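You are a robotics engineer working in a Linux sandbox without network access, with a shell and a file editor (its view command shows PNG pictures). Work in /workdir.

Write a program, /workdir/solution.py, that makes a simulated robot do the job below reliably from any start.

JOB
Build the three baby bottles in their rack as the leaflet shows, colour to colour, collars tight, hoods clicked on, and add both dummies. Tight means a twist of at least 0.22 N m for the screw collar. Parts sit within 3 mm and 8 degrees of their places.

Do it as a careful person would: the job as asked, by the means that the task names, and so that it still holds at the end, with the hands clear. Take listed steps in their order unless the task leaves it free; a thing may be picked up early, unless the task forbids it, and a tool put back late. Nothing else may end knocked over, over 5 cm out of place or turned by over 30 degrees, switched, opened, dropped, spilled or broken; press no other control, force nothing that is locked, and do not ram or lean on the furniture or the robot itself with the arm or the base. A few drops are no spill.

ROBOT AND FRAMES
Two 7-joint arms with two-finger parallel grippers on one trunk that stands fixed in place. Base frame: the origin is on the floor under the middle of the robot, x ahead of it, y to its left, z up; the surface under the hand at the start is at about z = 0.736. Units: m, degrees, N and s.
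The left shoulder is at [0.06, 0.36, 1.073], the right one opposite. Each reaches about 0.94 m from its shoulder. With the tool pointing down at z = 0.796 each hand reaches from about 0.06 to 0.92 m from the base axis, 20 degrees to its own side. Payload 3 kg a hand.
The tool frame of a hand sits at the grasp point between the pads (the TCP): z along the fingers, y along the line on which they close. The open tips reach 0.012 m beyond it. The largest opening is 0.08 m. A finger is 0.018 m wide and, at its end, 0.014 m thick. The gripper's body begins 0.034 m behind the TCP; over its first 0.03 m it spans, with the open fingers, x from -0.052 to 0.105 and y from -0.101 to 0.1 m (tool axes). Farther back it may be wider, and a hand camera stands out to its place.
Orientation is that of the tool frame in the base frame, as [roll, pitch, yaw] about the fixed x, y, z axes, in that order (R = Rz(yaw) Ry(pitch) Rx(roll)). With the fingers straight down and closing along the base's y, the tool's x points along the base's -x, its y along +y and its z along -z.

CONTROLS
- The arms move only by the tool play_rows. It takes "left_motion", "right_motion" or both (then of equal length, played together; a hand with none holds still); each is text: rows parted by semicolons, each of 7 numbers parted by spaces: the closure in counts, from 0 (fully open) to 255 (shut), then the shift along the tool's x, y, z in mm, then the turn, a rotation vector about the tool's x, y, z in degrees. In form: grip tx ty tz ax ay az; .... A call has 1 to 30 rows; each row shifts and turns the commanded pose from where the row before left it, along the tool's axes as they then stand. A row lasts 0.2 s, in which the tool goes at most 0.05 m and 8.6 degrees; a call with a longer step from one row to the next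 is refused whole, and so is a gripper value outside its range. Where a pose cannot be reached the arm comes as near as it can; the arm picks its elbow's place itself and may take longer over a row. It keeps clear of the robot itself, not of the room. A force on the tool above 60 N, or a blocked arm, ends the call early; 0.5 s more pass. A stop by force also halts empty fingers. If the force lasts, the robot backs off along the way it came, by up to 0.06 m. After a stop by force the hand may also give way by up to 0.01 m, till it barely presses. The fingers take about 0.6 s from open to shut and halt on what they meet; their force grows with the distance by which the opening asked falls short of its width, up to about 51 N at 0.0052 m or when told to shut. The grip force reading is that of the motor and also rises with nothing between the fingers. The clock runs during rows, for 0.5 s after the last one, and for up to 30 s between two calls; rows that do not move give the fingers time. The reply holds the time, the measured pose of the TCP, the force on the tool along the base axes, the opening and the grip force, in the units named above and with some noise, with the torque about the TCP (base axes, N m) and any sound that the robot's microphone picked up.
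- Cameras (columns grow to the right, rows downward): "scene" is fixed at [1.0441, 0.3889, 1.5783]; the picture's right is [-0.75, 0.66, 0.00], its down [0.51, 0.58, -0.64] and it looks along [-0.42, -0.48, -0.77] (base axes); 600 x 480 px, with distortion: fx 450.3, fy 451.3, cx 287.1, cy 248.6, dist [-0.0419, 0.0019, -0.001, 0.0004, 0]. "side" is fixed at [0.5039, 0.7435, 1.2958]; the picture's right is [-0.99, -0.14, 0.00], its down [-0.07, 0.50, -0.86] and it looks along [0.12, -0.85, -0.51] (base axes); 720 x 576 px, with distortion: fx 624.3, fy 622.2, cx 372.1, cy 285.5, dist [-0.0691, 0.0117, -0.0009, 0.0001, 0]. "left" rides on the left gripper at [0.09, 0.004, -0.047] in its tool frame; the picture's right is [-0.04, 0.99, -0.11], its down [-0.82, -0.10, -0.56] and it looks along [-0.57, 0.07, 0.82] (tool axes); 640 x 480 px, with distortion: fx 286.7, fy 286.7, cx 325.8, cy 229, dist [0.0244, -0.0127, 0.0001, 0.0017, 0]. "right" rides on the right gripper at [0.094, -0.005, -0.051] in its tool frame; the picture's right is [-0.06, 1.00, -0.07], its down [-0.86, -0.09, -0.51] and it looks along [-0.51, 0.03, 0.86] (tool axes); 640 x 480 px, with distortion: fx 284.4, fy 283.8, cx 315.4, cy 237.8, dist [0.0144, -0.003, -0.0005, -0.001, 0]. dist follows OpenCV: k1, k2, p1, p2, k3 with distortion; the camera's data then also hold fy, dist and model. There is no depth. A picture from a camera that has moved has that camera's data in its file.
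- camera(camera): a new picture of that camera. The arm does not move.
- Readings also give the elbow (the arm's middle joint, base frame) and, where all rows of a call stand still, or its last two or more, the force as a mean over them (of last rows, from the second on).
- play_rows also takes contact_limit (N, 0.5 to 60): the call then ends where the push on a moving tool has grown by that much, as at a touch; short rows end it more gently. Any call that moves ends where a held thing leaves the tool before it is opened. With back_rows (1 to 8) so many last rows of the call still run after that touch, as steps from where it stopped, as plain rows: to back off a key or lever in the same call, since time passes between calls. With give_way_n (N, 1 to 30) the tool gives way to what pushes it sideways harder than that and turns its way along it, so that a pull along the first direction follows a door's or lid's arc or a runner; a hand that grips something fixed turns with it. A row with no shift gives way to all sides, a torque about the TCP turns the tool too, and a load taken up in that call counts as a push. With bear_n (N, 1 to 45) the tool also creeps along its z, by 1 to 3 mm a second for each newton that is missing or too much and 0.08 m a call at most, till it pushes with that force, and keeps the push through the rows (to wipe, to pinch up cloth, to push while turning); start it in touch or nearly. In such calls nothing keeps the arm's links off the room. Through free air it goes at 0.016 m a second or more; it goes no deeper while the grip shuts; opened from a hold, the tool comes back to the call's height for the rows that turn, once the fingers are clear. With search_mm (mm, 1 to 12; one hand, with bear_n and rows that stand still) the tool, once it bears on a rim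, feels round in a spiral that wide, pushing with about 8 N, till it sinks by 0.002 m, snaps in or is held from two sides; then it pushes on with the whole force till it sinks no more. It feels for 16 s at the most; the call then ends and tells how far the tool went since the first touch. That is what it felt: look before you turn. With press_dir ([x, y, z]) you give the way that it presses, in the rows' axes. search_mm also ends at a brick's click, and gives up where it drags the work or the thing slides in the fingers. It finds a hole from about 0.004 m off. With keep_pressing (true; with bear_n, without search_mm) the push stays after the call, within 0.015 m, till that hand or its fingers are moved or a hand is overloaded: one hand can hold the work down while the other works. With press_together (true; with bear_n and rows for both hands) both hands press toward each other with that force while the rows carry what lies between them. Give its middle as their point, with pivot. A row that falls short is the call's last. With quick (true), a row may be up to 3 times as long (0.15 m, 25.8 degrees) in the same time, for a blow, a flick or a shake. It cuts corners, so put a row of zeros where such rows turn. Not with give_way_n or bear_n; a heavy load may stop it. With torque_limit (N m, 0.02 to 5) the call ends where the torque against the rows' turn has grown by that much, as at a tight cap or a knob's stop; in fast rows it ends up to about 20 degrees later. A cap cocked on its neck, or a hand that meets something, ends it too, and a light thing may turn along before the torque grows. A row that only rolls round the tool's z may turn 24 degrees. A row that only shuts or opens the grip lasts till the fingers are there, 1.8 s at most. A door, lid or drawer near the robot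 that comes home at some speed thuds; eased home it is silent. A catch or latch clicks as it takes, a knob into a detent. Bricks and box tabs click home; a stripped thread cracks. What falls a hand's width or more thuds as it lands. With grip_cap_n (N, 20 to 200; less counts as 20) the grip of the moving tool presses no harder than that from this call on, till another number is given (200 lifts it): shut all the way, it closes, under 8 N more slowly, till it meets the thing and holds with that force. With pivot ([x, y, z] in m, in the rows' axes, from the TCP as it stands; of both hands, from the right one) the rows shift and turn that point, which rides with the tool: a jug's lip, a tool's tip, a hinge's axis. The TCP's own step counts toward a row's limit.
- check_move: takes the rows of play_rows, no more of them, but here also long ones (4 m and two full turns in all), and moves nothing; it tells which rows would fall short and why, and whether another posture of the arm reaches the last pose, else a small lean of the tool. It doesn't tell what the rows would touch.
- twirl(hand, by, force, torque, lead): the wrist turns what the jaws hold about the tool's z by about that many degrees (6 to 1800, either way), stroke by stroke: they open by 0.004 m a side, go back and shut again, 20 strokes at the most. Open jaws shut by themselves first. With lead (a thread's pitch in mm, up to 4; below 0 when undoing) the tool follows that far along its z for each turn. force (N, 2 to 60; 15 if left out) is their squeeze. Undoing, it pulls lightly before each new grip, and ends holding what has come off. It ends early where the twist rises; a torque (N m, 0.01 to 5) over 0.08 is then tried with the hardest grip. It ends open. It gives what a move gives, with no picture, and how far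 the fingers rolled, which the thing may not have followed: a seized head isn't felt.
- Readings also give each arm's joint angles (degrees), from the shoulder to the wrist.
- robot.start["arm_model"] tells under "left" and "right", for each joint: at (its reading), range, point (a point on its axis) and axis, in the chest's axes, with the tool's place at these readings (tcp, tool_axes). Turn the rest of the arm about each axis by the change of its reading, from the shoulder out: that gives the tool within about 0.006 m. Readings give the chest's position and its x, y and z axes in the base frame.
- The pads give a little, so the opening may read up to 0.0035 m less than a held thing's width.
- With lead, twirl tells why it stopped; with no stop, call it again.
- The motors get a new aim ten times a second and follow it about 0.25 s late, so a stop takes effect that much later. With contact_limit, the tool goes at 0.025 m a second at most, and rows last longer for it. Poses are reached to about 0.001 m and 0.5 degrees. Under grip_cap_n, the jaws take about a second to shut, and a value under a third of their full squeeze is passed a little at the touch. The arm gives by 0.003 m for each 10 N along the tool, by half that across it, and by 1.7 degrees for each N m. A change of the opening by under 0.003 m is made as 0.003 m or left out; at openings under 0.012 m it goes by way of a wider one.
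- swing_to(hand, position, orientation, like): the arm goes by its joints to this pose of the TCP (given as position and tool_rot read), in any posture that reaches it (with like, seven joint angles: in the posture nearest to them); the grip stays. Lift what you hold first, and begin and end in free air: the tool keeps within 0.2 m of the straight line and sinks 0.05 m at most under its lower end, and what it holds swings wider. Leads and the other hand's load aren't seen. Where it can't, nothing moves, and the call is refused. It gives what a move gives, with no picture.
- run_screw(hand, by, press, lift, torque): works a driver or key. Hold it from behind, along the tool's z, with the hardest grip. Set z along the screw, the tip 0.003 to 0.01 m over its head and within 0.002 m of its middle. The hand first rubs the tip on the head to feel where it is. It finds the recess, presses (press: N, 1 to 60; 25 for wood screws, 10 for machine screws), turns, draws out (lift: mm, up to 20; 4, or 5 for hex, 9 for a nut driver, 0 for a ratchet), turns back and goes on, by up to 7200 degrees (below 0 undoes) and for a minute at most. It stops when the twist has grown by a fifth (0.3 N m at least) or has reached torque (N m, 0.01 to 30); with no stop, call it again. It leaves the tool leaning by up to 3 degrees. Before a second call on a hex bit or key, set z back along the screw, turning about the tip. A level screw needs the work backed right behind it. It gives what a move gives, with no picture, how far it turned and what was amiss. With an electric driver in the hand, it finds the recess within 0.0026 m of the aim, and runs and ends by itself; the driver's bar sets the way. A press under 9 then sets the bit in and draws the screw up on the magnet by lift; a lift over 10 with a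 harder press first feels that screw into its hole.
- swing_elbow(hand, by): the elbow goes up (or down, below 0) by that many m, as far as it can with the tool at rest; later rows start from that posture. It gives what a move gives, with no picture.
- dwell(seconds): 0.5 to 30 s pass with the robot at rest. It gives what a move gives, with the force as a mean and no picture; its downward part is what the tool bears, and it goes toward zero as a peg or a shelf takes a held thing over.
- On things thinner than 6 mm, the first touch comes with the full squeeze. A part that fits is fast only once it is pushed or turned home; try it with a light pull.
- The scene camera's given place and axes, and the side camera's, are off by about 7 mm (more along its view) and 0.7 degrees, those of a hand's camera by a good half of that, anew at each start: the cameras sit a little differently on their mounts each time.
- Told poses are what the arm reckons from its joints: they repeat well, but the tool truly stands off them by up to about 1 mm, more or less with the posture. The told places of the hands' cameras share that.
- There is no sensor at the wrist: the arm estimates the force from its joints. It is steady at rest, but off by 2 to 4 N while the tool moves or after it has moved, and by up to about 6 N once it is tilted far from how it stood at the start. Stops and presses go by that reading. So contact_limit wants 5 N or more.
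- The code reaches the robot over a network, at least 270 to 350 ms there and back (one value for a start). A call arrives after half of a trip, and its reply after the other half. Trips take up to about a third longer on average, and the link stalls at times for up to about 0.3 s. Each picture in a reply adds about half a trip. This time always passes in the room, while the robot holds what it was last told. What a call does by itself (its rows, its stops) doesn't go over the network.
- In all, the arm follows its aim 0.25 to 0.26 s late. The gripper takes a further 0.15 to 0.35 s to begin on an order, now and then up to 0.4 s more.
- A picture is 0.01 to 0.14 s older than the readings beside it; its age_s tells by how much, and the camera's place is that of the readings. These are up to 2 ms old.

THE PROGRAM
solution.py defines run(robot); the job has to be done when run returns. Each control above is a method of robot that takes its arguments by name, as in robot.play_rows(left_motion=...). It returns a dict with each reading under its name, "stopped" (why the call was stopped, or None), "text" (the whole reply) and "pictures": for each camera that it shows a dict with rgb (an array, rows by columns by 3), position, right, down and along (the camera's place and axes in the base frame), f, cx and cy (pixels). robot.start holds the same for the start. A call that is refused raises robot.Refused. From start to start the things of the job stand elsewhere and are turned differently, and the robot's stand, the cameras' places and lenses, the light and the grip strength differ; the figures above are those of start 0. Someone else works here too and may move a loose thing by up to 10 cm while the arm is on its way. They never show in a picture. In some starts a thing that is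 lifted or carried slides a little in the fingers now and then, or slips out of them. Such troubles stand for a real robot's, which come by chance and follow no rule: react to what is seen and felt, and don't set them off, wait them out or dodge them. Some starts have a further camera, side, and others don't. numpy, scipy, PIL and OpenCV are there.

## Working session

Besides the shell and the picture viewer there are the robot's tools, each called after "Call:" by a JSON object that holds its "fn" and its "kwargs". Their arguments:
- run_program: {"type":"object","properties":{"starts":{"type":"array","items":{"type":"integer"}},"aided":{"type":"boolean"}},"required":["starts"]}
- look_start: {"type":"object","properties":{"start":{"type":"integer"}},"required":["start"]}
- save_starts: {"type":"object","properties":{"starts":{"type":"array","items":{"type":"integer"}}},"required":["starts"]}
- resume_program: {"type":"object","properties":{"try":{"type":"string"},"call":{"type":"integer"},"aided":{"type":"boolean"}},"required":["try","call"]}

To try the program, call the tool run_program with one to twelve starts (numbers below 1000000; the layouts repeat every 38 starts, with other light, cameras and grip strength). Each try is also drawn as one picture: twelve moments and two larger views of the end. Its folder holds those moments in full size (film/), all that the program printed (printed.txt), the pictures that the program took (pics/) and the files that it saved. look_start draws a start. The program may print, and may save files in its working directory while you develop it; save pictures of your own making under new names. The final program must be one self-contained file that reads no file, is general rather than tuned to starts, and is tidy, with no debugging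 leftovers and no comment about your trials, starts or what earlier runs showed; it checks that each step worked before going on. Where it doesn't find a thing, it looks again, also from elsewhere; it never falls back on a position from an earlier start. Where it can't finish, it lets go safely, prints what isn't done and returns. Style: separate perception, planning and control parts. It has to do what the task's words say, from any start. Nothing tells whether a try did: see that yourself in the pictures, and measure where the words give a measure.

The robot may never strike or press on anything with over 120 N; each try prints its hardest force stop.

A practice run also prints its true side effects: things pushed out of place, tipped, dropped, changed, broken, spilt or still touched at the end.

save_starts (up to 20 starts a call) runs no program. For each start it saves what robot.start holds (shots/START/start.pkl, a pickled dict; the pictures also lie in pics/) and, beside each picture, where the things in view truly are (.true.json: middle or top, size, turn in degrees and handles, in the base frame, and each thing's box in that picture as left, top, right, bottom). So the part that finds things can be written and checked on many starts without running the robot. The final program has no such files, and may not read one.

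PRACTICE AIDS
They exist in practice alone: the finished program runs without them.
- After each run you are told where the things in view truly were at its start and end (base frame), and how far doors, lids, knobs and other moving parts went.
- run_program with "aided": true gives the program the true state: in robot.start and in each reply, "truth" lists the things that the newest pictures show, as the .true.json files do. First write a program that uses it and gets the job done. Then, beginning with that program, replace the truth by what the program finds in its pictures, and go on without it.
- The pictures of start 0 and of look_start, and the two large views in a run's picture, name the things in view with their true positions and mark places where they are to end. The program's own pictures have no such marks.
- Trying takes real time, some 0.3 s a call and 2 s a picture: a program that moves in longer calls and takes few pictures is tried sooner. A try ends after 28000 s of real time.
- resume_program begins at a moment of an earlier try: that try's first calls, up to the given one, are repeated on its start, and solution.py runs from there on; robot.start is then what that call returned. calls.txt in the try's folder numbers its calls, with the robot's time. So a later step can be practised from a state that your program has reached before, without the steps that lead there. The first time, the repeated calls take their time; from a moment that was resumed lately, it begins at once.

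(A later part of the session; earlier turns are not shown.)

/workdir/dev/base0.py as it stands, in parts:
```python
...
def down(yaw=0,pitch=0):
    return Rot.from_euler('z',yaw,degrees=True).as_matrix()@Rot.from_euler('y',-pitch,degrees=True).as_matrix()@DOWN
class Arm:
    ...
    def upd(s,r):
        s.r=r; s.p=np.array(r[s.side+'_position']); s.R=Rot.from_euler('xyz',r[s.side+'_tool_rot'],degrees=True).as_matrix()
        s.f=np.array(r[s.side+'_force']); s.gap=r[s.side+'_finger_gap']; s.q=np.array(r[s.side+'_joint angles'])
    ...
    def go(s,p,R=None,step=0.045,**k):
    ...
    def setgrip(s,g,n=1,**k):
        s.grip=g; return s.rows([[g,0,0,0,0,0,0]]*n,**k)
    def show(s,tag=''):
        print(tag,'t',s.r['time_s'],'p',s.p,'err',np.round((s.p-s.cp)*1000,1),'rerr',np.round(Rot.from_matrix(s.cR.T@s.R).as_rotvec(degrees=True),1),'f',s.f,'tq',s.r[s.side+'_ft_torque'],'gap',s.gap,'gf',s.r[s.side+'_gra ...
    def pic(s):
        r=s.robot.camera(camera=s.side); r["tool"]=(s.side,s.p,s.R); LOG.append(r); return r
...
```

```bash
cd /workdir/dev; cat > vis0.py <<'E'
import numpy as np, cv2, pickle
from scipy.spatial.transform import Rotation as Rot
class View:
    def __init__(s,pic,corr=None):
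        s.rgb=pic['rgb']; s.f=np.array([pic['f'],pic.get('fy',pic['f'])]); s.c=np.array([pic['cx'],pic['cy']]); s.k=np.array(pic.get('dist',np.zeros(5)))
        s.C0=np.array(pic['position']); u,_,vt=np.linalg.svd(np.array([pic['right'],pic['down'],pic['along']])); s.A0=u@vt
        s.f0,s.c0=s.f,s.c
        s.set(np.zeros(9) if corr is None else corr); s.img=cv2.GaussianBlur(s.rgb.astype(np.float32),(0,0),0.7)
    def set(s,x):
        s.C=s.C0+s.A0.T@x[:3]*1e-3; s.A=cv2.Rodrigues(np.radians(x[3:6]))[0]@s.A0
        if len(x)>6: s.f=s.f0*(1+x[6]*.01); s.c=s.c0+x[7:9]
    def project(s,X):
        c=(X-s.C)@s.A.T; z=np.maximum(c[...,2],1e-3); x=c[...,0]/z; y=c[...,1]/z; r2=np.minimum(x*x+y*y,2.5); k=s.k
        d=1+r2*(k[0]+r2*k[1])
        return np.stack([x*d+2*k[2]*x*y+k[3]*(r2+2*x*x),y*d+k[2]*(r2+2*y*y)+2*k[3]*x*y],-1)*s.f+s.c
def blocked(prof,P,C):
    D=C-P; r0,z0=prof[:-1].T; dr,dz=np.diff(prof,axis=0).T; dz=np.where(abs(dz)<1e-3,1e-3,dz); m=dr/dz
    a0=r0+m*(P[:,2:]-z0); a1=m*D[:,2:]
    A=(D[:,:2]**2).sum(1)[:,None]-a1*a1; B=(P[:,:2]*D[:,:2]).sum(1)[:,None]-a0*a1; Cc=(P[:,:2]**2).sum(1)[:,None]-a0*a0
    disc=B*B-A*Cc; sq=np.sqrt(np.maximum(disc,0)); hit=np.zeros(len(P),bool); L=np.linalg.norm(D,axis=1)[:,None]
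    for sg in (-1,1):
        t=(-B+sg*sq)/A; u=(P[:,2:]+t*D[:,2:]-z0)/dz
        hit|=((disc>0)&(t*L>0.5)&(t<1)&(u>=0)&(u<=1)).any(1)
    return hit
def samples(prof,C,step=2.0,sharp=35):
    # returns (index float, phi, is_line)
    rho=np.hypot(*C[:2]); p0=np.arctan2(C[1],C[0]); d=np.diff(prof,axis=0); L=np.linalg.norm(d,axis=1); n=np.c_[d[:,1],-d[:,0]]/L[:,None]; out=[]
    for i in range(1,len(prof)-1):
        r,z=prof[i]; k=max(8,int(2*np.pi*r/step)); ph=(np.arange(k)+.5)*2*np.pi/k
        f=[n[j,0]*(rho*np.cos(ph)-r)+n[j,1]*(C[2]-z)>0 for j in (i-1,i)]
        ok=(f[0]|f[1]) if n[i-1]@n[i]<np.cos(np.radians(sharp)) else f[0]^f[1]
        out+=[(i,p+p0,0) for p in ph[ok]]
    for j in range(len(d)):
        if abs(n[j,0])<.05: continue
        c=(prof[j,0]-n[j,1]*(C[2]-prof[j,1])/n[j,0])/rho
        if abs(c)<1:
            k=max(1,round(L[j]/step)); out+=[(j+(t+.5)/k,p0+sg*np.arccos(c),1) for t in range(k) for sg in (-1,1)]
    S=np.array(out); P,T=points(prof,S)
    return S[~blocked(prof,P,C)]
def points(prof,S):
    i=S[:,0].astype(int); d=prof[i+1]-prof[i]; q=prof[i]+(S[:,0]-i)[:,None]*d; c,s=np.cos(S[:,1]),np.sin(S[:,1])
    T=np.where(S[:,2:]>0,np.c_[d[:,0]*c,d[:,0]*s,d[:,1]]/np.linalg.norm(d,axis=1)[:,None],np.c_[-s,c,0*c])
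    return np.c_[q[:,0]*c,q[:,0]*s,q[:,1]],T
def search(v,X,T,sig):
    uv=v.project(X); t=v.project(X+T*1e-4)-uv; t/=np.linalg.norm(t,axis=1)[:,None]+1e-12; n=np.c_[t[:,1],-t[:,0]]
    o=np.arange(-np.ceil(2*sig+1.5),np.ceil(2*sig+1.5)+.1,.5); I=0
    for a in (-1,0,1):
        g=(uv[:,None]+o[None,:,None]*n[:,None]+a*t[:,None]).astype(np.float32); I=I+cv2.remap(v.img,g,None,cv2.INTER_CUBIC,borderMode=cv2.BORDER_REPLICATE)/3
    G=np.linalg.norm(I[:,2:]-I[:,:-2],axis=2); o=o[2:-2]; m=G[:,1:-1]
    pk=(m>=G[:,:-2])&(m>G[:,2:]); sc=pk*m/(m+8)*np.exp(-o**2/2/sig**2); j=sc.argmax(1); i=np.arange(len(j))
    a,b,c=G[i,j],G[i,j+1],G[i,j+2]; off=o[j]+.25*(a-c)/np.minimum(a-2*b+c,-1e-6)
    h,w=v.rgb.shape[:2]; ok=(uv[:,0]>3)&(uv[:,0]<w-4)&(uv[:,1]>3)&(uv[:,1]<h-4)&(sc[i,j]>0)
    return uv+np.clip(off,-20,20)[:,None]*n,n,ok*b*b/(b*b+36)
E
cat > cal.py <<'E'
from vis0 import *
LOG=pickle.load(open('../runs/007_start0/log.pkl','rb'))
V=[]
for r in LOG:
    (c,p),=r['pictures'].items(); v=View(p); v.cam=c; v.tag=r['tag']; v.tool=r['tool']; V.append(v)
def plane(v,o,ex,ey,xr,yr,res):
    xs=np.arange(xr[0],xr[1],res); ys=np.arange(yr[1],yr[0],-res); X=o+1e-3*(xs[None,:,None]*ex+ys[:,None,None]*ey)
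    im=cv2.remap(v.rgb[...,::-1].copy(),v.project(X).astype(np.float32),None,cv2.INTER_CUBIC); im=np.clip(im*1.3,0,255).astype(np.uint8); g=im.copy()
    for x in range(int(np.ceil(xr[0]/10))*10,xr[1],10): u=int((x-xr[0])/res); cv2.line(g,(u,0),(u,9999),(0,0,255) if x==0 else (255,255,255),1)
    for y in range(int(np.ceil(yr[0]/10))*10,yr[1],10): u=int((yr[1]-y)/res); cv2.line(g,(0,u),(9999,u),(0,0,255) if y==0 else (255,255,255),1)
    return cv2.addWeighted(im,.75,g,.25,0)
if __name__=='__main__':
    a=np.radians(-124); ex=np.array([np.cos(a),np.sin(a),0]); ey=np.array([-np.sin(a),np.cos(a),0]); vs=[v for v in V if v.tag=='rack']
    cv2.imwrite('../pics/m.png',np.vstack([np.hstack([plane(v,np.array([0.717,-0.033,0.736+h]),ex,ey,(-140,140),(-70,70),.4) for v in (vs[0],vs[4])]) for h in (0.028,0.036)]))
E
python3 cal.py
```

```text
(no output)
```

View /workdir/pics/m.png

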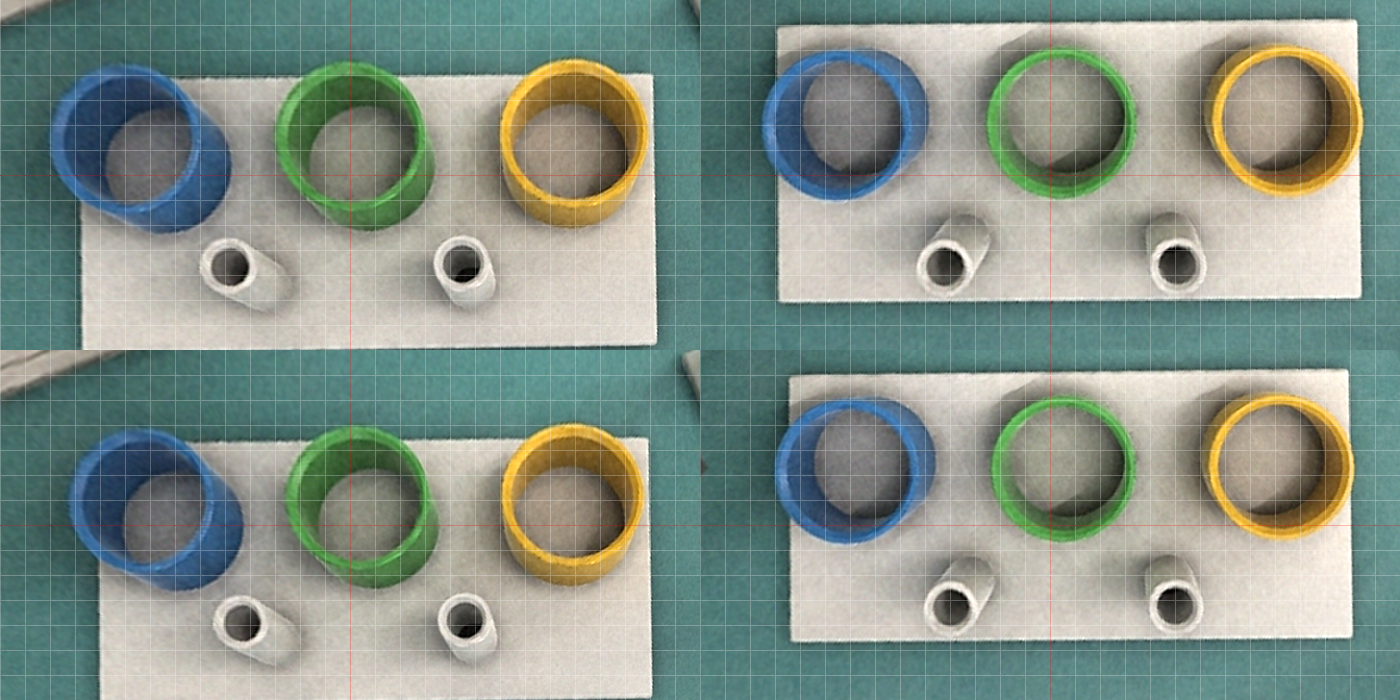

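```bash
cd /workdir/dev; cat > cal2.py <<'E'
from cal import *
import sys
np.set_printoptions(precision=2,suppress=True,linewidth=200)
names='x y z yaw sp ry ro ri rh px py po pi ph L W T'.split()
g0=np.array([717,-33,741,-124,88,20,30,26,23,44,-35,10.5,7,30.5,127.3,60.7,5.])
def parts(g):
    x,y,z,yaw,sp,ry,ro,ri,rh,px,py,po,pi,ph,L,W,T=g; R=Rot.from_euler('z',yaw,degrees=True).as_matrix(); o=np.array([x,y,z])
    ring=np.array([[ro+3,0],[ro,0],[ro,rh],[ri,rh],[ri,0],[0,0]]); post=np.array([[po+3,0],[po,0],[po,ph],[pi,ph],[pi,0],[0,0]])
    return [(o+R@[k*sp,ry,0],ring) for k in (-1,0,1)]+[(o+R@[k*px,py,0],post) for k in (-1,1)],o,R
def plate(g,C):
    P,o,R=parts(g); L,W,T=g[-3:]; c=R.T@(C*1e3-o); X=[];Tn=[]
    for ax,sg in [(0,1),(0,-1),(1,1),(1,-1)]:
        h=(L,W); t=np.linspace(-.95,.95,40); p=np.zeros((40,3)); p[:,ax]=sg*h[ax]; p[:,1-ax]=t*h[1-ax]; p[:,2]=-T if c[ax]*sg>h[ax] else 0
        X.append(p); Tn.append(np.tile(np.eye(3)[1-ax],(40,1)))
    return (np.vstack(X)@R.T+o)*1e-3,np.vstack(Tn)@R.T
def geo(g,v,S):
    P=parts(g)[0]; X=[];T=[]
    for (o,pr),s in zip(P,S): a,b=points(pr,s); X.append((a+o)*1e-3); T.append(b)
    a,b=plate(g,v.C0); return np.vstack(X+[a]),np.vstack(T+[b])
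vs=[v for v in V if v.tag=='rack']
NI=int(sys.argv[1])
x=np.r_[g0,np.zeros(18),np.zeros(3)]; x0=x.copy(); sd=np.r_[np.full(len(g0),5.),([4,4,4,.5,.5,.5]+([2,5,5] if NI else [1e-3]*3))*2,1,1,1]
def setx(x):
    for v in V: v.set(x[17:26] if v.cam=='left' else x[26:35]); v.C=v.C+(x[35:38]*1e-3 if v.cam=='left' else 0)
for sig in [6,6,4,4,3,2,2,1.5,1,1,1]:
    setx(x); D=[]
    for v in vs:
        S=[samples(pr,v.C*1e3-o,3) for o,pr in parts(x[:17])[0]]; X,T=geo(x[:17],v,S); D.append((v,S,*search(v,X,T,sig)))
    def res(x):
        setx(x); return np.concatenate([((v.project(geo(x[:17],v,S)[0])-t)*n).sum(1) for v,S,t,n,w in D])
    w0=np.concatenate([d[-1] for d in D]); r0=res(x); J=np.array([(res(x+e*.01)-r0)/.01 for e in np.eye(len(x))]).T; dx=0*x
    for it in range(5):
        r=r0+J@dx; w=w0/(1+(r/(sig*.5))**2); dx=np.linalg.solve(J.T@(J*w[:,None])+np.diag(10/sd**2),-J.T@(w*r0)-10*(x-x0)/sd**2)
    if sig>3: dx[4:17]*=0.3
    x=x+dx
print(np.median(abs(r[w0>.5])),dict(zip(names,x[:17].round(2).tolist()))); print(x[17:26],x[26:35],x[35:])
np.save('cal0.npy',x); setx(x)
ims=[]
for v,S,t,n,w in [D[i] for i in (0,4,8,10)]:
    uv=v.project(geo(x[:17],v,S)[0]); im=cv2.resize(v.rgb[...,::-1],None,fx=3,fy=3,interpolation=cv2.INTER_CUBIC)
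    for p in uv: cv2.circle(im,tuple(((p+.5)*3*16-8).astype(int)),12,(0,0,255),-1,cv2.LINE_AA,4)
    ims.append(im[450:1000,550:1350])
cv2.imwrite('../pics/m.png',np.vstack([np.hstack(ims[:2]),np.hstack(ims[2:])]))
for v,S,t,n,w in D:
    r=((v.project(geo(x[:17],v,S)[0])-t)*n).sum(1); ww=w/(1+(r/.5)**2); print(v.cam,np.linalg.solve(n.T@(n*ww[:,None]),n.T@(ww*r)),end='; ')
E
python3 cal2.py 1; echo; python3 cal2.py 0
```

```text
0.33903451897069997 {'x': 716.61, 'y': -32.67, 'z': 742.68, 'yaw': -123.55, 'sp': 90.09, 'ry': 21.05, 'ro': 29.85, 'ri': 25.75, 'rh': 20.74, 'px': 45.04, 'py': -33.08, 'po': 10.9, 'pi': 7.24, 'ph': 28.22, 'L': 127.63, 'W': 60.6, 'T': 3.87}
[ 2.54  3.18  1.19  0.27  0.19  0.09 -0.75 -0.65  0.21] [ 0.1   2.65  1.8   0.21  0.53 -0.09 -0.42  0.31 -0.36] [-0.89  0.31 -0.29]
right [-0.01 -0.03]; right [-0.06 -0.04]; right [ 0.03 -0.06]; right [-0.06 -0.14]; right [0.01 0.19]; right [ 0.14 -0.03]; right [0.02 0.07]; right [-0.02 -0.06]; right [-0.1   0.12]; left [-0.11 -0.27]; left [-0.05  0.06]; left [-0.09  0.12]; left [-0.04  0.09]; left [0.09 0.02]; left [ 0.11 -0.17]; left [0.01 0.18]; left [ 0.04 -0.03]; 
0.3454634232909501 {'x': 716.6, 'y': -32.68, 'z': 742.61, 'yaw': -123.55, 'sp': 89.85, 'ry': 21.0, 'ro': 29.77, 'ri': 25.68, 'rh': 20.69, 'px': 44.92, 'py': -32.99, 'po': 10.87, 'pi': 7.22, 'ph': 28.13, 'L': 127.26, 'W': 60.4, 'T': 4.0}
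[ 2.71  2.84  0.07  0.3   0.1   0.1  -0.   -0.    0.  ] [-0.05  2.6   1.57  0.28  0.55 -0.09 -0.    0.    0.  ] [-0.95  0.28 -0.39]
right [-0.01 -0.02]; right [-0.07 -0.03]; right [ 0.03 -0.06]; right [-0.06 -0.14]; right [0.03 0.19]; right [ 0.15 -0.03]; right [0.02 0.07]; right [-0.04 -0.06]; right [-0.08  0.1 ]; left [-0.09 -0.27]; left [-0.04  0.06]; left [-0.08  0.11]; left [-0.02  0.08]; left [0.08 0.03]; left [ 0.1  -0.17]; left [-0.   0.2]; left [ 0.05 -0.05]; 
```

View /workdir/pics/m.png

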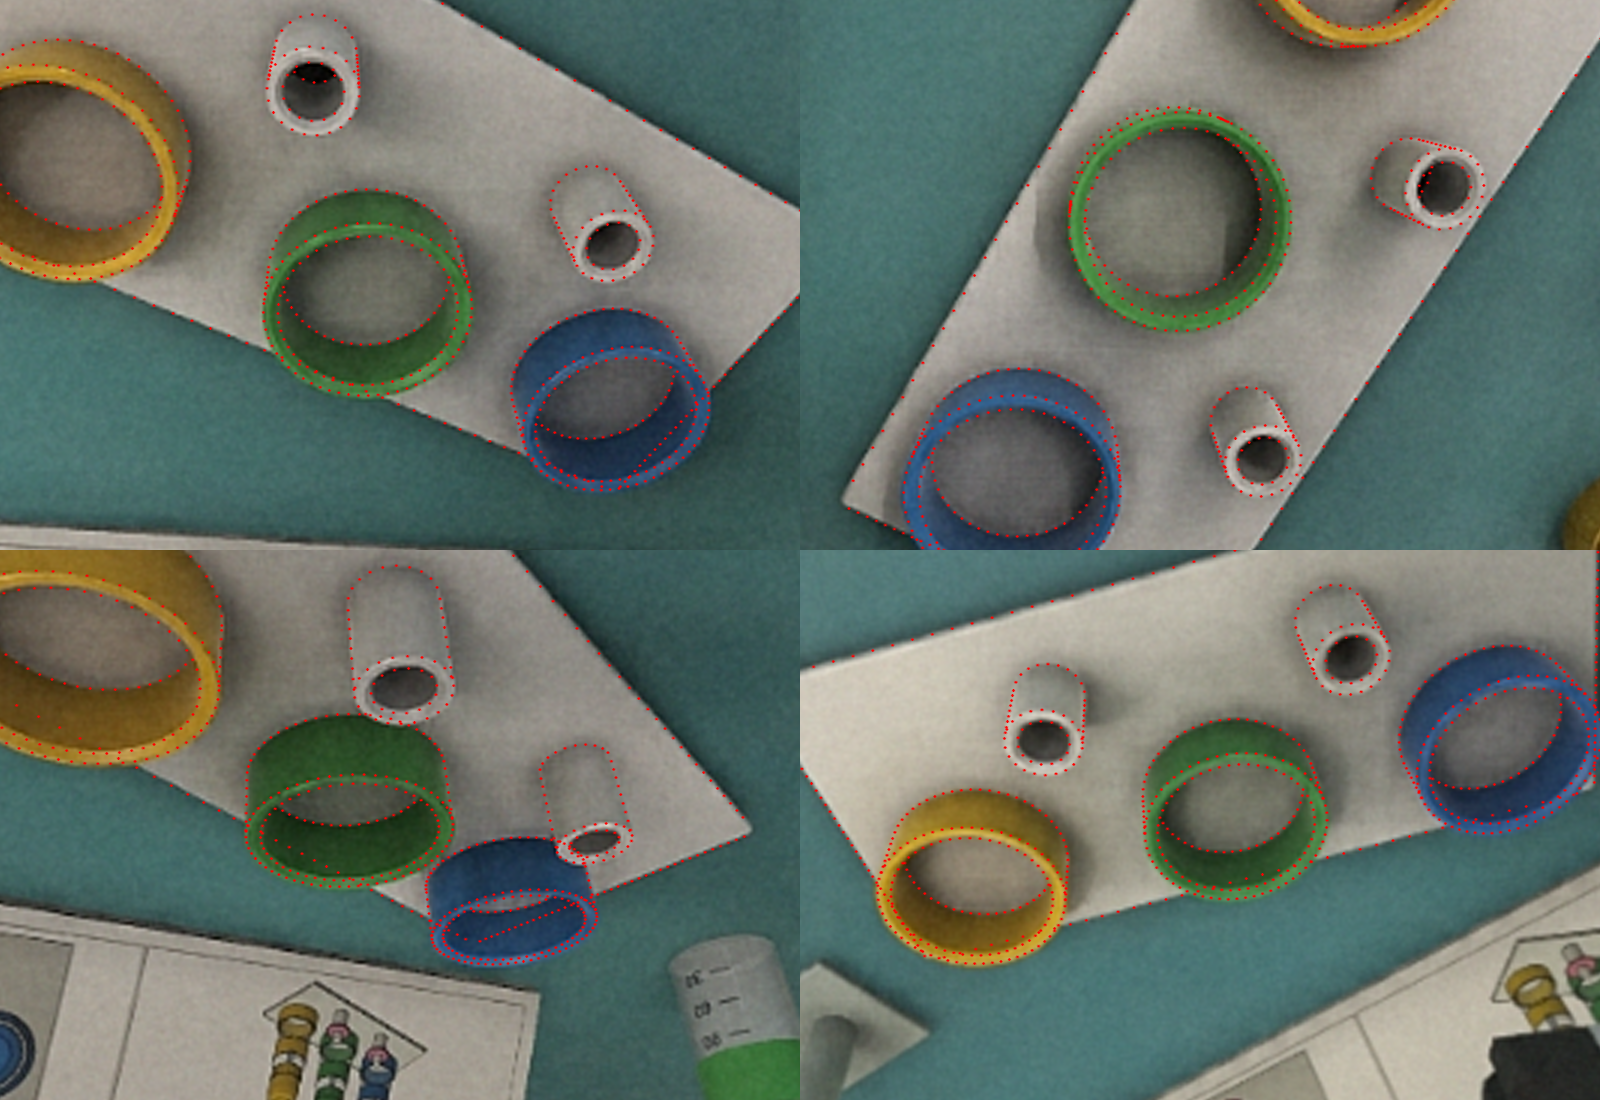

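```bash
cd /workdir/dev; cat > prof.py <<'E'
from cal import *
x=np.load('cal0.npy')
for v in V: v.set(x[17:26] if v.cam=='left' else x[26:35]); v.C=v.C+(x[35:38]*1e-3 if v.cam=='left' else 0)
POS=dict(collar=[0.503,-0.333],vent=[0.76,-0.448],dummy=[0.638,-0.545],hood=[0.78,-0.35],teat=[0.6,0.147],bottle=[0.643,0.313])
L5=pickle.load(open('../runs/005_start0/log.pkl','rb')); V5=[]
for r in L5:
    (c,p),=r['pictures'].items(); v=View(p); v.cam=c; v.tool=r['tool']; v.set(x[17:26] if c=='left' else x[26:35]); v.C=v.C+(x[35:38]*1e-3 if v.cam=='left' else 0); V5.append(v)
POS['hood']=[0.442,-0.29]
if __name__=='__main__':
    ims=[]
    for k,p in POS.items():
        o=np.r_[p,0.7365]; c=[v for v in V+V5 if np.linalg.norm(v.C-o)<0.24 and np.abs(v.project(o+[0,0,.02])-[320,200]).max()<130]
        v=min(c,key=lambda v:(v.C[2]-o[2])/np.linalg.norm(v.C-o)); d=v.C-o; print(k,np.degrees(np.arcsin(d[2]/np.linalg.norm(d)))); ex=np.cross([0,0,1],d); ex/=np.linalg.norm(ex)
        ims.append(plane(v,o,ex,np.array([0,0,1.]),(-30,30),(-10,70) if k!='bottle' else (40,120),.125))
    cv2.imwrite('../pics/m.png',np.vstack([np.hstack(ims[:3]),np.hstack(ims[3:])]))
E
python3 prof.py
```

```text
collar 26.153910108110683
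vent 30.740929155516415
dummy 26.026125044397187
hood 38.577913172469984
teat 24.134149158775696
bottle 34.02665101171496
```

View /workdir/pics/m.png

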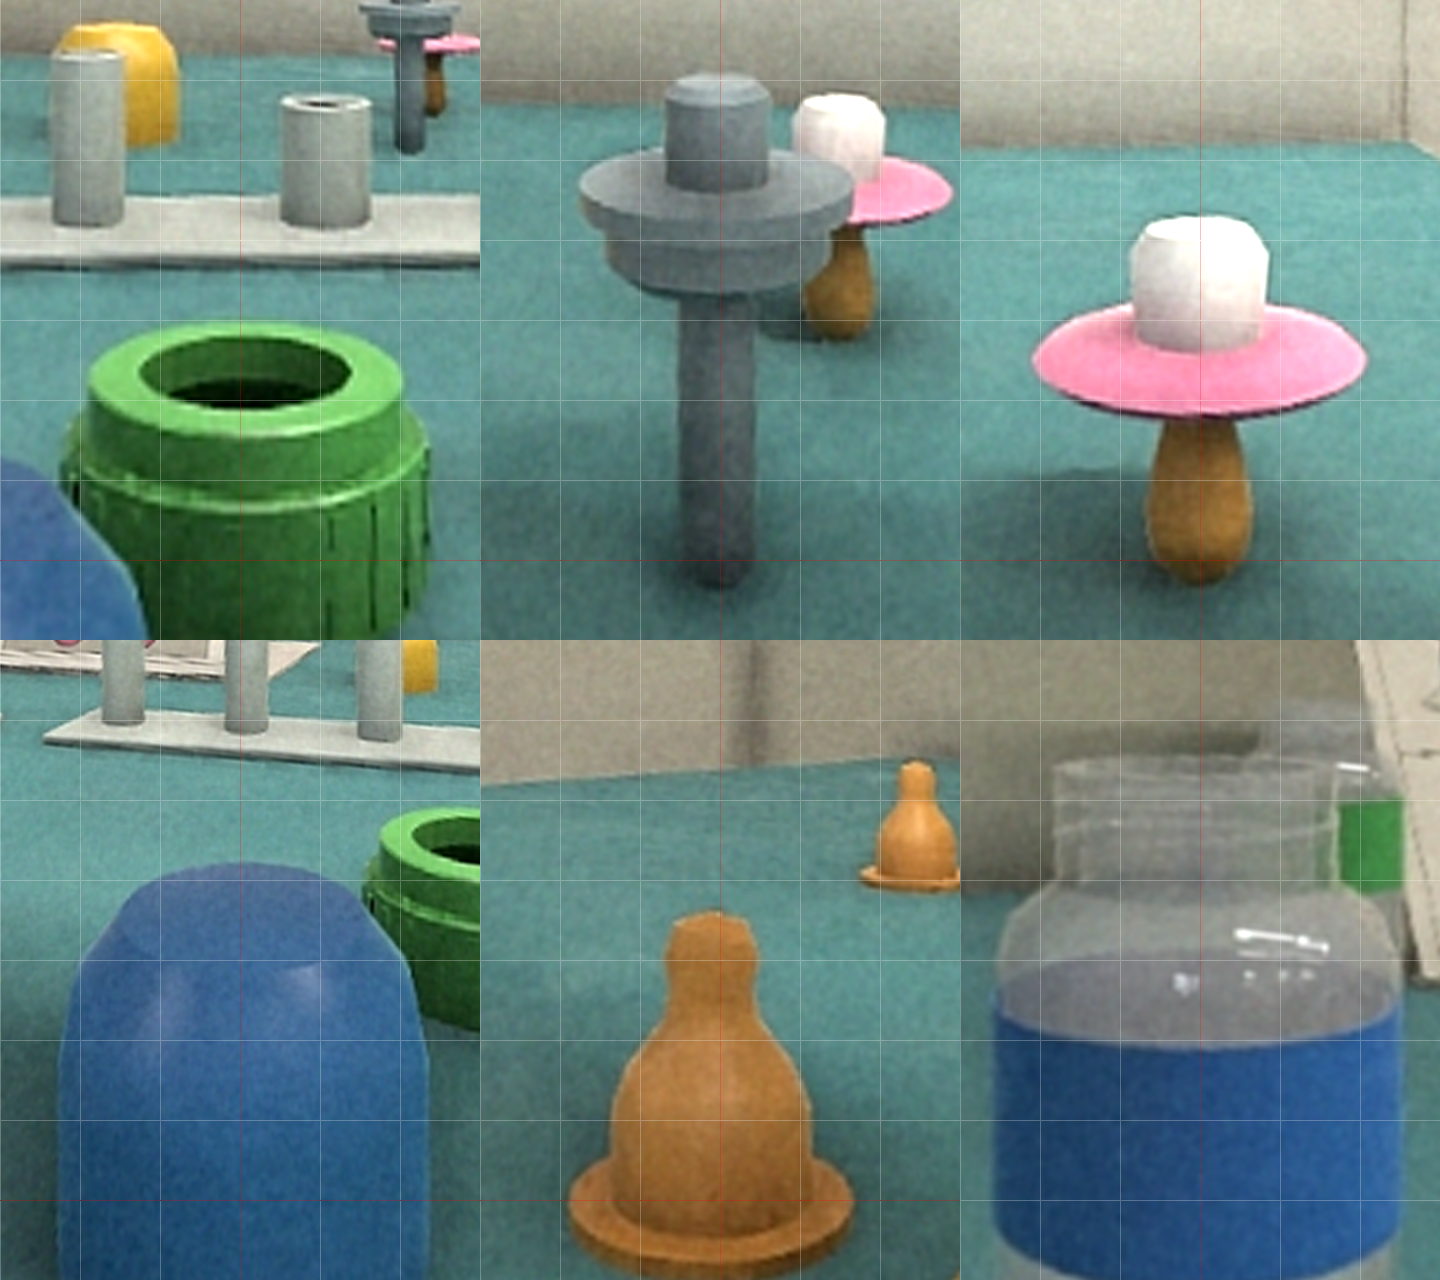

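```bash
cd /workdir/dev; cat > prof2.py <<'E'
from prof import *
import vis0
np.set_printoptions(precision=1,suppress=True,linewidth=200)
PR=dict(collar=[(18,0),(22.3,0),(22.3,17),(19.3,17.3),(19.3,25),(13,25),(13,19),(18,19)],
vent=[(0,0),(4.6,0),(4.6,39),(14,39),(14,44.5),(17,44.5),(17,47),(6.4,47),(6.4,58.5),(4.8,60.5),(0,60.5)],
dummy=[(0,0),(3,0),(6,2.5),(6.7,8),(4.5,20),(4.5,24),(20.5,24.5),(20.5,26),(8,29),(8.6,38),(6.5,42.5),(0,42.5)],
hood=[(0,0),(22,0),(22,16),(20,30),(14,39.5),(0,39.5)],
teat=[(0,0),(17.3,0),(17.3,2.5),(12.2,2.5),(12.2,10),(10,17),(5,24),(5.7,31),(4,37),(0,37)],
bottle=[(0,0),(24.5,0),(25,48.9),(25.3,49),(25.3,74),(25,74.1),(25,80),(22,87),(17.5,91),(17.5,105.5),(15,105.5),(15,91)])
ims=[[],[]]
for k,p in POS.items():
    o=np.r_[p,0.7365]; vs=[v for v in V+V5 if np.linalg.norm(v.C-o)<0.3 and np.abs(v.project(o+[0,0,.02])-[320,170]).max()<170 and v.cam==('left' if k=='bottle' else 'right')]
    pr0=np.array(PR[k],float); x0=np.r_[o*1e3,pr0.ravel()]; x=x0.copy()
    for sig in [3,3,2,2,1.5,1.5,1,1]:
        sd=np.r_[3,3,.2,np.where(pr0==0,.01,1.).ravel()*(0.1 if sig>2 else 1)]
        D=[]
        def geo(x,S): a,b=points(x[3:].reshape(-1,2),S); return (a+x[:3])*1e-3,b
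        for v in vs:
            S=samples(x[3:].reshape(-1,2),v.C*1e3-x[:3],1.5); D.append((v,S,*search(v,*geo(x,S),sig)))
        def res(x): return np.concatenate([((v.project(geo(x,S)[0])-t)*n).sum(1) for v,S,t,n,w in D])
        w0=np.concatenate([d[-1] for d in D]); r0=res(x); J=np.array([(res(x+e*.01)-r0)/.01 for e in np.eye(len(x))]).T; dx=0*x
        for it in range(5):
            r=r0+J@dx; w=w0/(1+(r/(sig*.5))**2); dx=np.linalg.solve(J.T@(J*w[:,None])+np.diag(5/sd**2),-J.T@(w*r0)-5*(x-x0)/sd**2)
        x+=dx
    print(k,len(vs),x[:3],np.median(abs(r[w0>.5])).round(2),[tuple(q) for q in x[3:].reshape(-1,2).round(1).tolist()])
    D.sort(key=lambda d:(d[0].C[2]-o[2])/np.linalg.norm(d[0].C-o))
    for row,(v,S,t,n,w) in zip(ims,(D[0],D[len(D)*2//3])):
        uv=v.project(geo(x,S)[0]); c=(uv.min(0)+uv.max(0))/2; sc=300/(np.ptp(uv,axis=0).max()*1.1); M=np.c_[np.eye(2)*sc,150-c*sc]; im=cv2.warpAffine(v.rgb[...,::-1],M,(300,300),flags=cv2.INTER_CUBIC)
        for q in uv: cv2.circle(im,tuple((((q-c)*sc+150)*16).astype(int)),10,(0,0,255),-1,cv2.LINE_AA,4)
        row.append(im)
cv2.imwrite('../pics/m.png',np.vstack([np.hstack(r) for r in ims]))
E
python3 prof2.py
```

```text
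collar 6 [ 502.6 -333.2  736.3] 0.22 [(18.0, 0.0), (22.4, -0.0), (22.4, 16.5), (19.4, 17.3), (19.5, 23.8), (13.0, 24.2), (13.4, 18.1), (18.0, 19.0)]
vent 10 [ 759.  -447.5  736.5] 0.39 [(0.0, 0.0), (4.7, -0.0), (4.8, 39.0), (13.7, 38.8), (13.9, 44.5), (16.7, 44.7), (17.0, 47.9), (6.3, 47.8), (6.4, 58.3), (5.0, 60.1), (-0.0, 60.4)]
dummy 8 [ 637.9 -544.3  736.5] 0.3 [(0.0, 0.0), (3.1, -0.0), (6.1, 2.1), (6.6, 7.9), (4.4, 20.0), (4.5, 24.0), (19.8, 25.7), (20.5, 26.4), (7.9, 28.7), (8.6, 38.4), (6.6, 41.9), (0.0, 42.5)]
hood 7 [ 440.7 -290.   736.4] 0.33 [(0.0, 0.0), (22.4, -0.0), (22.5, 16.6), (20.5, 30.1), (15.0, 37.2), (0.0, 39.5)]
teat 4 [598.8 147.3 736.4] 0.34 [(0.0, 0.0), (16.4, 0.0), (17.5, 1.4), (12.5, 1.6), (12.7, 10.4), (10.5, 17.1), (5.2, 24.1), (5.9, 31.0), (4.2, 36.0), (-0.0, 36.8)]
bottle 8 [643.  313.6 736.6] 0.38 [(0.0, 0.0), (24.5, 0.0), (25.2, 49.1), (25.3, 49.3), (25.0, 75.9), (25.0, 75.8), (24.6, 80.0), (23.0, 86.1), (17.7, 90.3), (17.6, 104.3), (14.7, 104.6), (15.0, 91.0)]
```

View /workdir/pics/m.png

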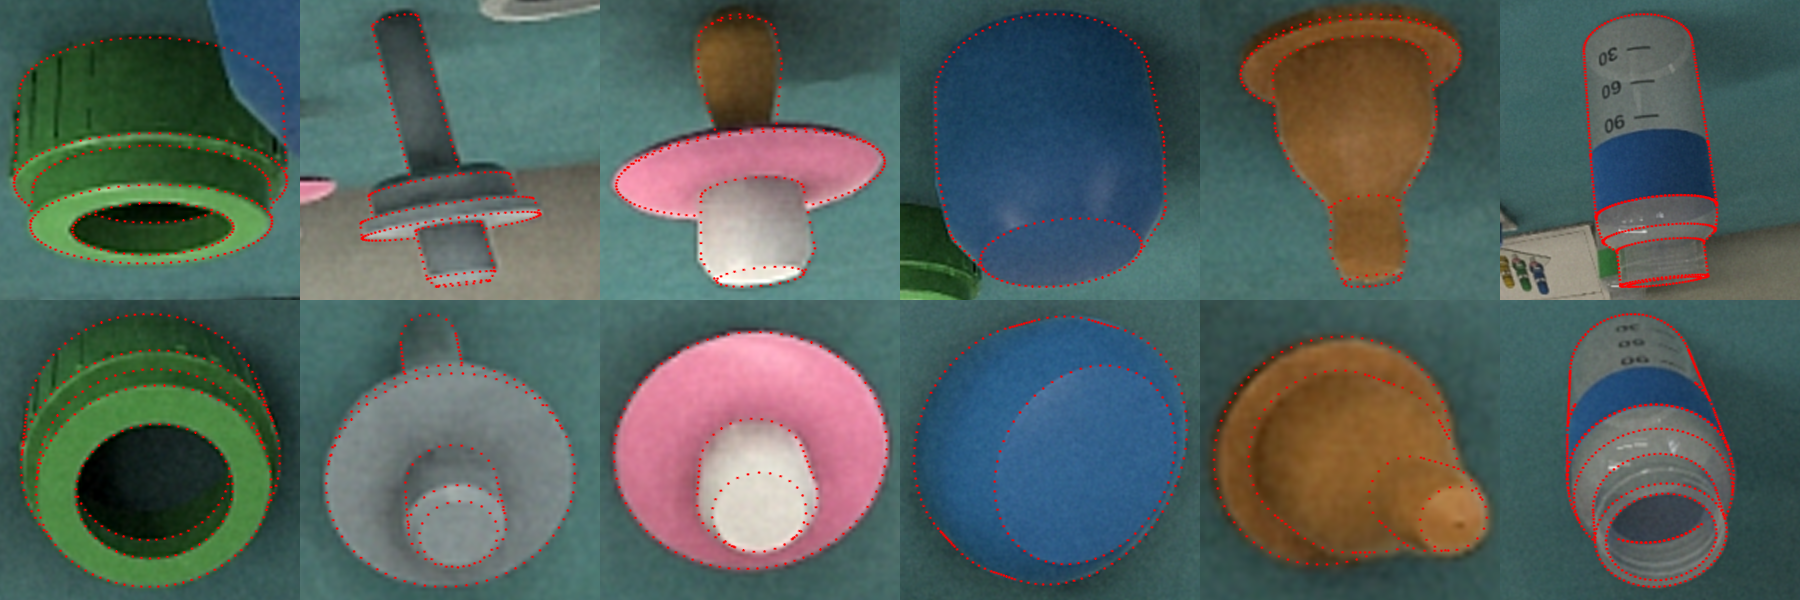

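```bash
cd /workdir; python3 - <<'E'
s=open('dev/base0.py').read()
s=s.replace("""        s.r=r; s.p""","""        ex=[l for l in r['text'].split('\\n') if not l.startswith(('left_','right_','time_s','chest','left joints','right joints'))]
        if ex: print('   >>',s.side,ex)
        s.r=r; s.p""")
s=s.replace(""","'q',s.q)""",")").replace(",'q',s.q)",")")
open('dev/base0.py','w').write(s)
E
cat > dev/e3.py <<'E'
Z=0.7365
def G(gap): return round(255*(1-gap/80))
def pick(A,xy,h,Q,w,cap=25):
    A.grip=G(min(80,w+25)); A.go([*xy,Z+0.2],Q); A.go([*xy,Z+h+0.03],Q); A.go([*xy,Z+h],Q,step=0.01); A.show('at'); A.setgrip(255,grip_cap_n=cap); A.show('grip'); A.pic(); A.go([*xy,Z+h+0.14],Q,step=0.03); A.show('up'); A.pic()
def place(A,xy,h,Q,w,above):
    A.go([*xy,max(A.cp[2],Z+h+above)],Q); A.go([*xy,Z+h+above],Q); A.show('over'); A.pic(); A.go([*xy,Z+h-0.004],Q,step=0.003,contact_limit=6); A.show('down'); A.pic()
def rel(A,w):
    A.setgrip(G(w+12)); A.go(A.cp+[0,0,0.06],step=0.02); A.pic()
def run(robot):
    L=Arm(robot,'left');R=Arm(robot,'right')
    gr=np.array([0.7341,-0.0443]); gl=gr+[0.00095,-0.0003]
    pick(L,[0.844,0.171],0.101,down(-15,15),35)
    place(L,gl,0.1075,down(-30,15),35,0.03)
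    for i in range(3):
        L.go(L.cp,down(-30-8*(i+1),15)); L.show('twist')
    rel(L,35); L.go([0.55,0.3,1.0],down(0))
    pick(R,[0.759,-0.4475],0.060,down(0),13)
    place(R,gr,0.060+0.112-0.0445,down(20),13,0.052); rel(R,13)
    pick(R,[0.465,-0.031],0.032,down(20),12)
    place(R,gr,0.032+0.115,down(20),12,0.02); rel(R,12)
    pick(R,[0.5026,-0.3332],0.015,down(0),45)
    place(R,gr,0.015+0.100,down(20),45,0.06)
    pickle.dump(LOG,open('log.pkl','wb'))
E
cat dev/base0.py dev/e3.py > solution.py
```

```text
(no output)
```

Call:
{"fn": "run_program", "kwargs": {"starts": [0], "aided": true}}

```text
start 0: the program ran to its end; ended at 93 s after 61 calls; force stops 1, the hardest at 60 N; side effects: baby collar green is still touched; picture: runs/008_start0/film.png
truly, at the start (base frame, m): bottle rack middle [0.717, -0.033, 0.754], turned -124.0 degrees; baby bottle middle [0.643, 0.313, 0.788], turned -97.0 degrees; air vent middle [0.76, -0.448, 0.766], turned -80.0 degrees; bottle teat middle [0.808, 0.25, 0.754], turned -89.0 degrees; baby bottle middle [0.844, 0.171, 0.788], turned -22.0 degrees; air vent middle [0.47, -0.152, 0.766], turned 136.0 degrees; bottle teat middle [0.6, 0.147, 0.754], turned -129.0 degrees; baby bottle middle [0.53, 0.232, 0.788], turned -140.0 degrees; air vent middle [0.493, -0.406, 0.766], turned -17.0 degrees; bottle teat middle [0.466, -0.031, 0.754], turned 137.0 degrees; baby dummy middle [0.827, -0.481, 0.757], turned -109.0 degrees; baby dummy middle [0.638, -0.545, 0.757], turned 145.0 degrees; screw collar middle [0.551, -0.016, 0.748], turned -108.0 degrees; bottle hood middle [0.442, -0.29, 0.756], turned -34.0 degrees; screw collar middle [0.503, -0.333, 0.748], turned -106.0 degrees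; bottle hood middle [0.466, 0.036, 0.756], turned 176.0 degrees
truly, at the end (base frame, m): bottle rack middle [0.718, -0.033, 0.754], turned -124.0 degrees; baby bottle middle [0.643, 0.313, 0.788], turned -97.0 degrees; air vent middle [0.747, -0.034, 0.835], turned -62.0 degrees; bottle teat middle [0.808, 0.25, 0.754], turned -89.0 degrees; baby bottle middle [0.742, -0.039, 0.799], turned -59.0 degrees; air vent middle [0.47, -0.152, 0.766], turned 136.0 degrees; bottle teat middle [0.6, 0.147, 0.754], turned -129.0 degrees; baby bottle middle [0.53, 0.232, 0.788], turned -140.0 degrees; air vent middle [0.494, -0.41, 0.766], turned -17.0 degrees; bottle teat middle [0.752, -0.027, 0.872], turned 124.0 degrees; baby dummy middle [0.827, -0.481, 0.757], turned -109.0 degrees; baby dummy middle [0.638, -0.545, 0.757], turned 145.0 degrees; screw collar middle [0.551, -0.016, 0.748], turned -108.0 degrees; bottle hood middle [0.442, -0.29, 0.756], turned -34.0 degrees; screw collar middle [0.733, -0.045, 0.89], turned -86.0 degrees; bottle hood middle [0.466, 0.036, 0.756], turned 176.0 degrees
o far: 1, the hardest at 60 N']
up t 63.0 p [ 0.4647 -0.0311  0.9106] err [-0.3 -0.1  2.1] rerr [ 0.1 -0.1 -0.1] f [-0.2 -0.5 -0.1] tq [0.13, -0.04, 0.18] gap 0.007 gf 33.5
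   >> right ['stops so far: 1, the hardest at 60 N']
   >> right ['stops so far: 1, the hardest at 60 N']
over t 66.6 p [ 0.7339 -0.0443  0.9066] err [-0.2  0.   3.1] rerr [ 0.1 -0.1 -0.1] f [-1.  -1.6  1.5] tq [0.0, -0.09, 0.03] gap 0.007 gf 33.1
   >> right ['stops so far: 1, the hardest at 60 N', "stopped in row 7 (right hand): the force on the tool changed by as much as was asked; the commanded pose now lies on the row's line, as far along as the tool got"]
STOP stopped in row 7 (right hand): the force on the tool changed by as much as was asked; the commanded pose now lies on the row's line, as far along as the tool got
down t 69.3 p [ 0.7338 -0.044   0.8963] err [0. 0. 0.] rerr [0. 0. 0.] f [-0.5 -0.9  1.4] tq [0.04, -0.13, -0.09] gap 0.01 gf 28.9
   >> right ['stops so far: 1, the hardest at 60 N']
   >> right ['stops so far: 1, the hardest at 60 N']
   >> right ['stops so far: 1, the hardest at 60 N']
   >> right ['stops so far: 1, the hardest at 60 N']
   >> right ['stops so far: 1, the hardest at 60 N']
at t 80.9 p [ 0.5044 -0.3332  0.7594] err [1.8 0.  7.9] rerr [ 1.9 -0.3 -0.1] f [ 0.   0.2 18.9] tq [-1.03, 0.06, 0.11] gap 0.0695 gf 0.1
   >> right ['stops so far: 1, the hardest at 60 N']
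grip t 83.4 p [ 0.5045 -0.3333  0.7592] err [ 1.9 -0.1  7.7] rerr [ 2.1 -0.4 -0.1] f [ 0.1  1.4 18.4] tq [-1.29, 0.14, 0.13] gap 0.0423 gf 24.5
   >> right ['stops so far: 1, the hardest at 60 N']
up t 85.7 p [ 0.5019 -0.3336  0.8916] err [-0.7 -0.4  0.1] rerr [-0.1 -0.1 -0.3] f [-0.6 -1.2  0.5] tq [0.21, -0.11, 0.01] gap 0.0423 gf 24.9
   >> right ['stops so far: 1, the hardest at 60 N']
   >> right ['stops so far: 1, the hardest at 60 N']
over t 89.8 p [ 0.733  -0.0449  0.9112] err [-1.1 -0.6 -0.3] rerr [ 0.1 -0.3  0.2] f [ 0.1 -0.6 -0.3] tq [0.15, -0.02, -0.09] gap 0.0423 gf 24.2
   >> right ['stops so far: 1, the hardest at 60 N', "stopped in row 6 (right hand): the force on the tool changed by as much as was asked; the commanded pose now lies on the row's line, as far along as the tool got"]
STOP stopped in row 6 (right hand): the force on the tool changed by as much as was asked; the commanded pose now lies on the row's line, as far along as the tool got
down t 92.5 p [ 0.7342 -0.0442  0.9008] err [0. 0. 0.] rerr [0. 0. 0.] f [ 0.1 -0.4  0.9] tq [0.07, -0.04, 0.01] gap 0.0423 gf 24.5
```

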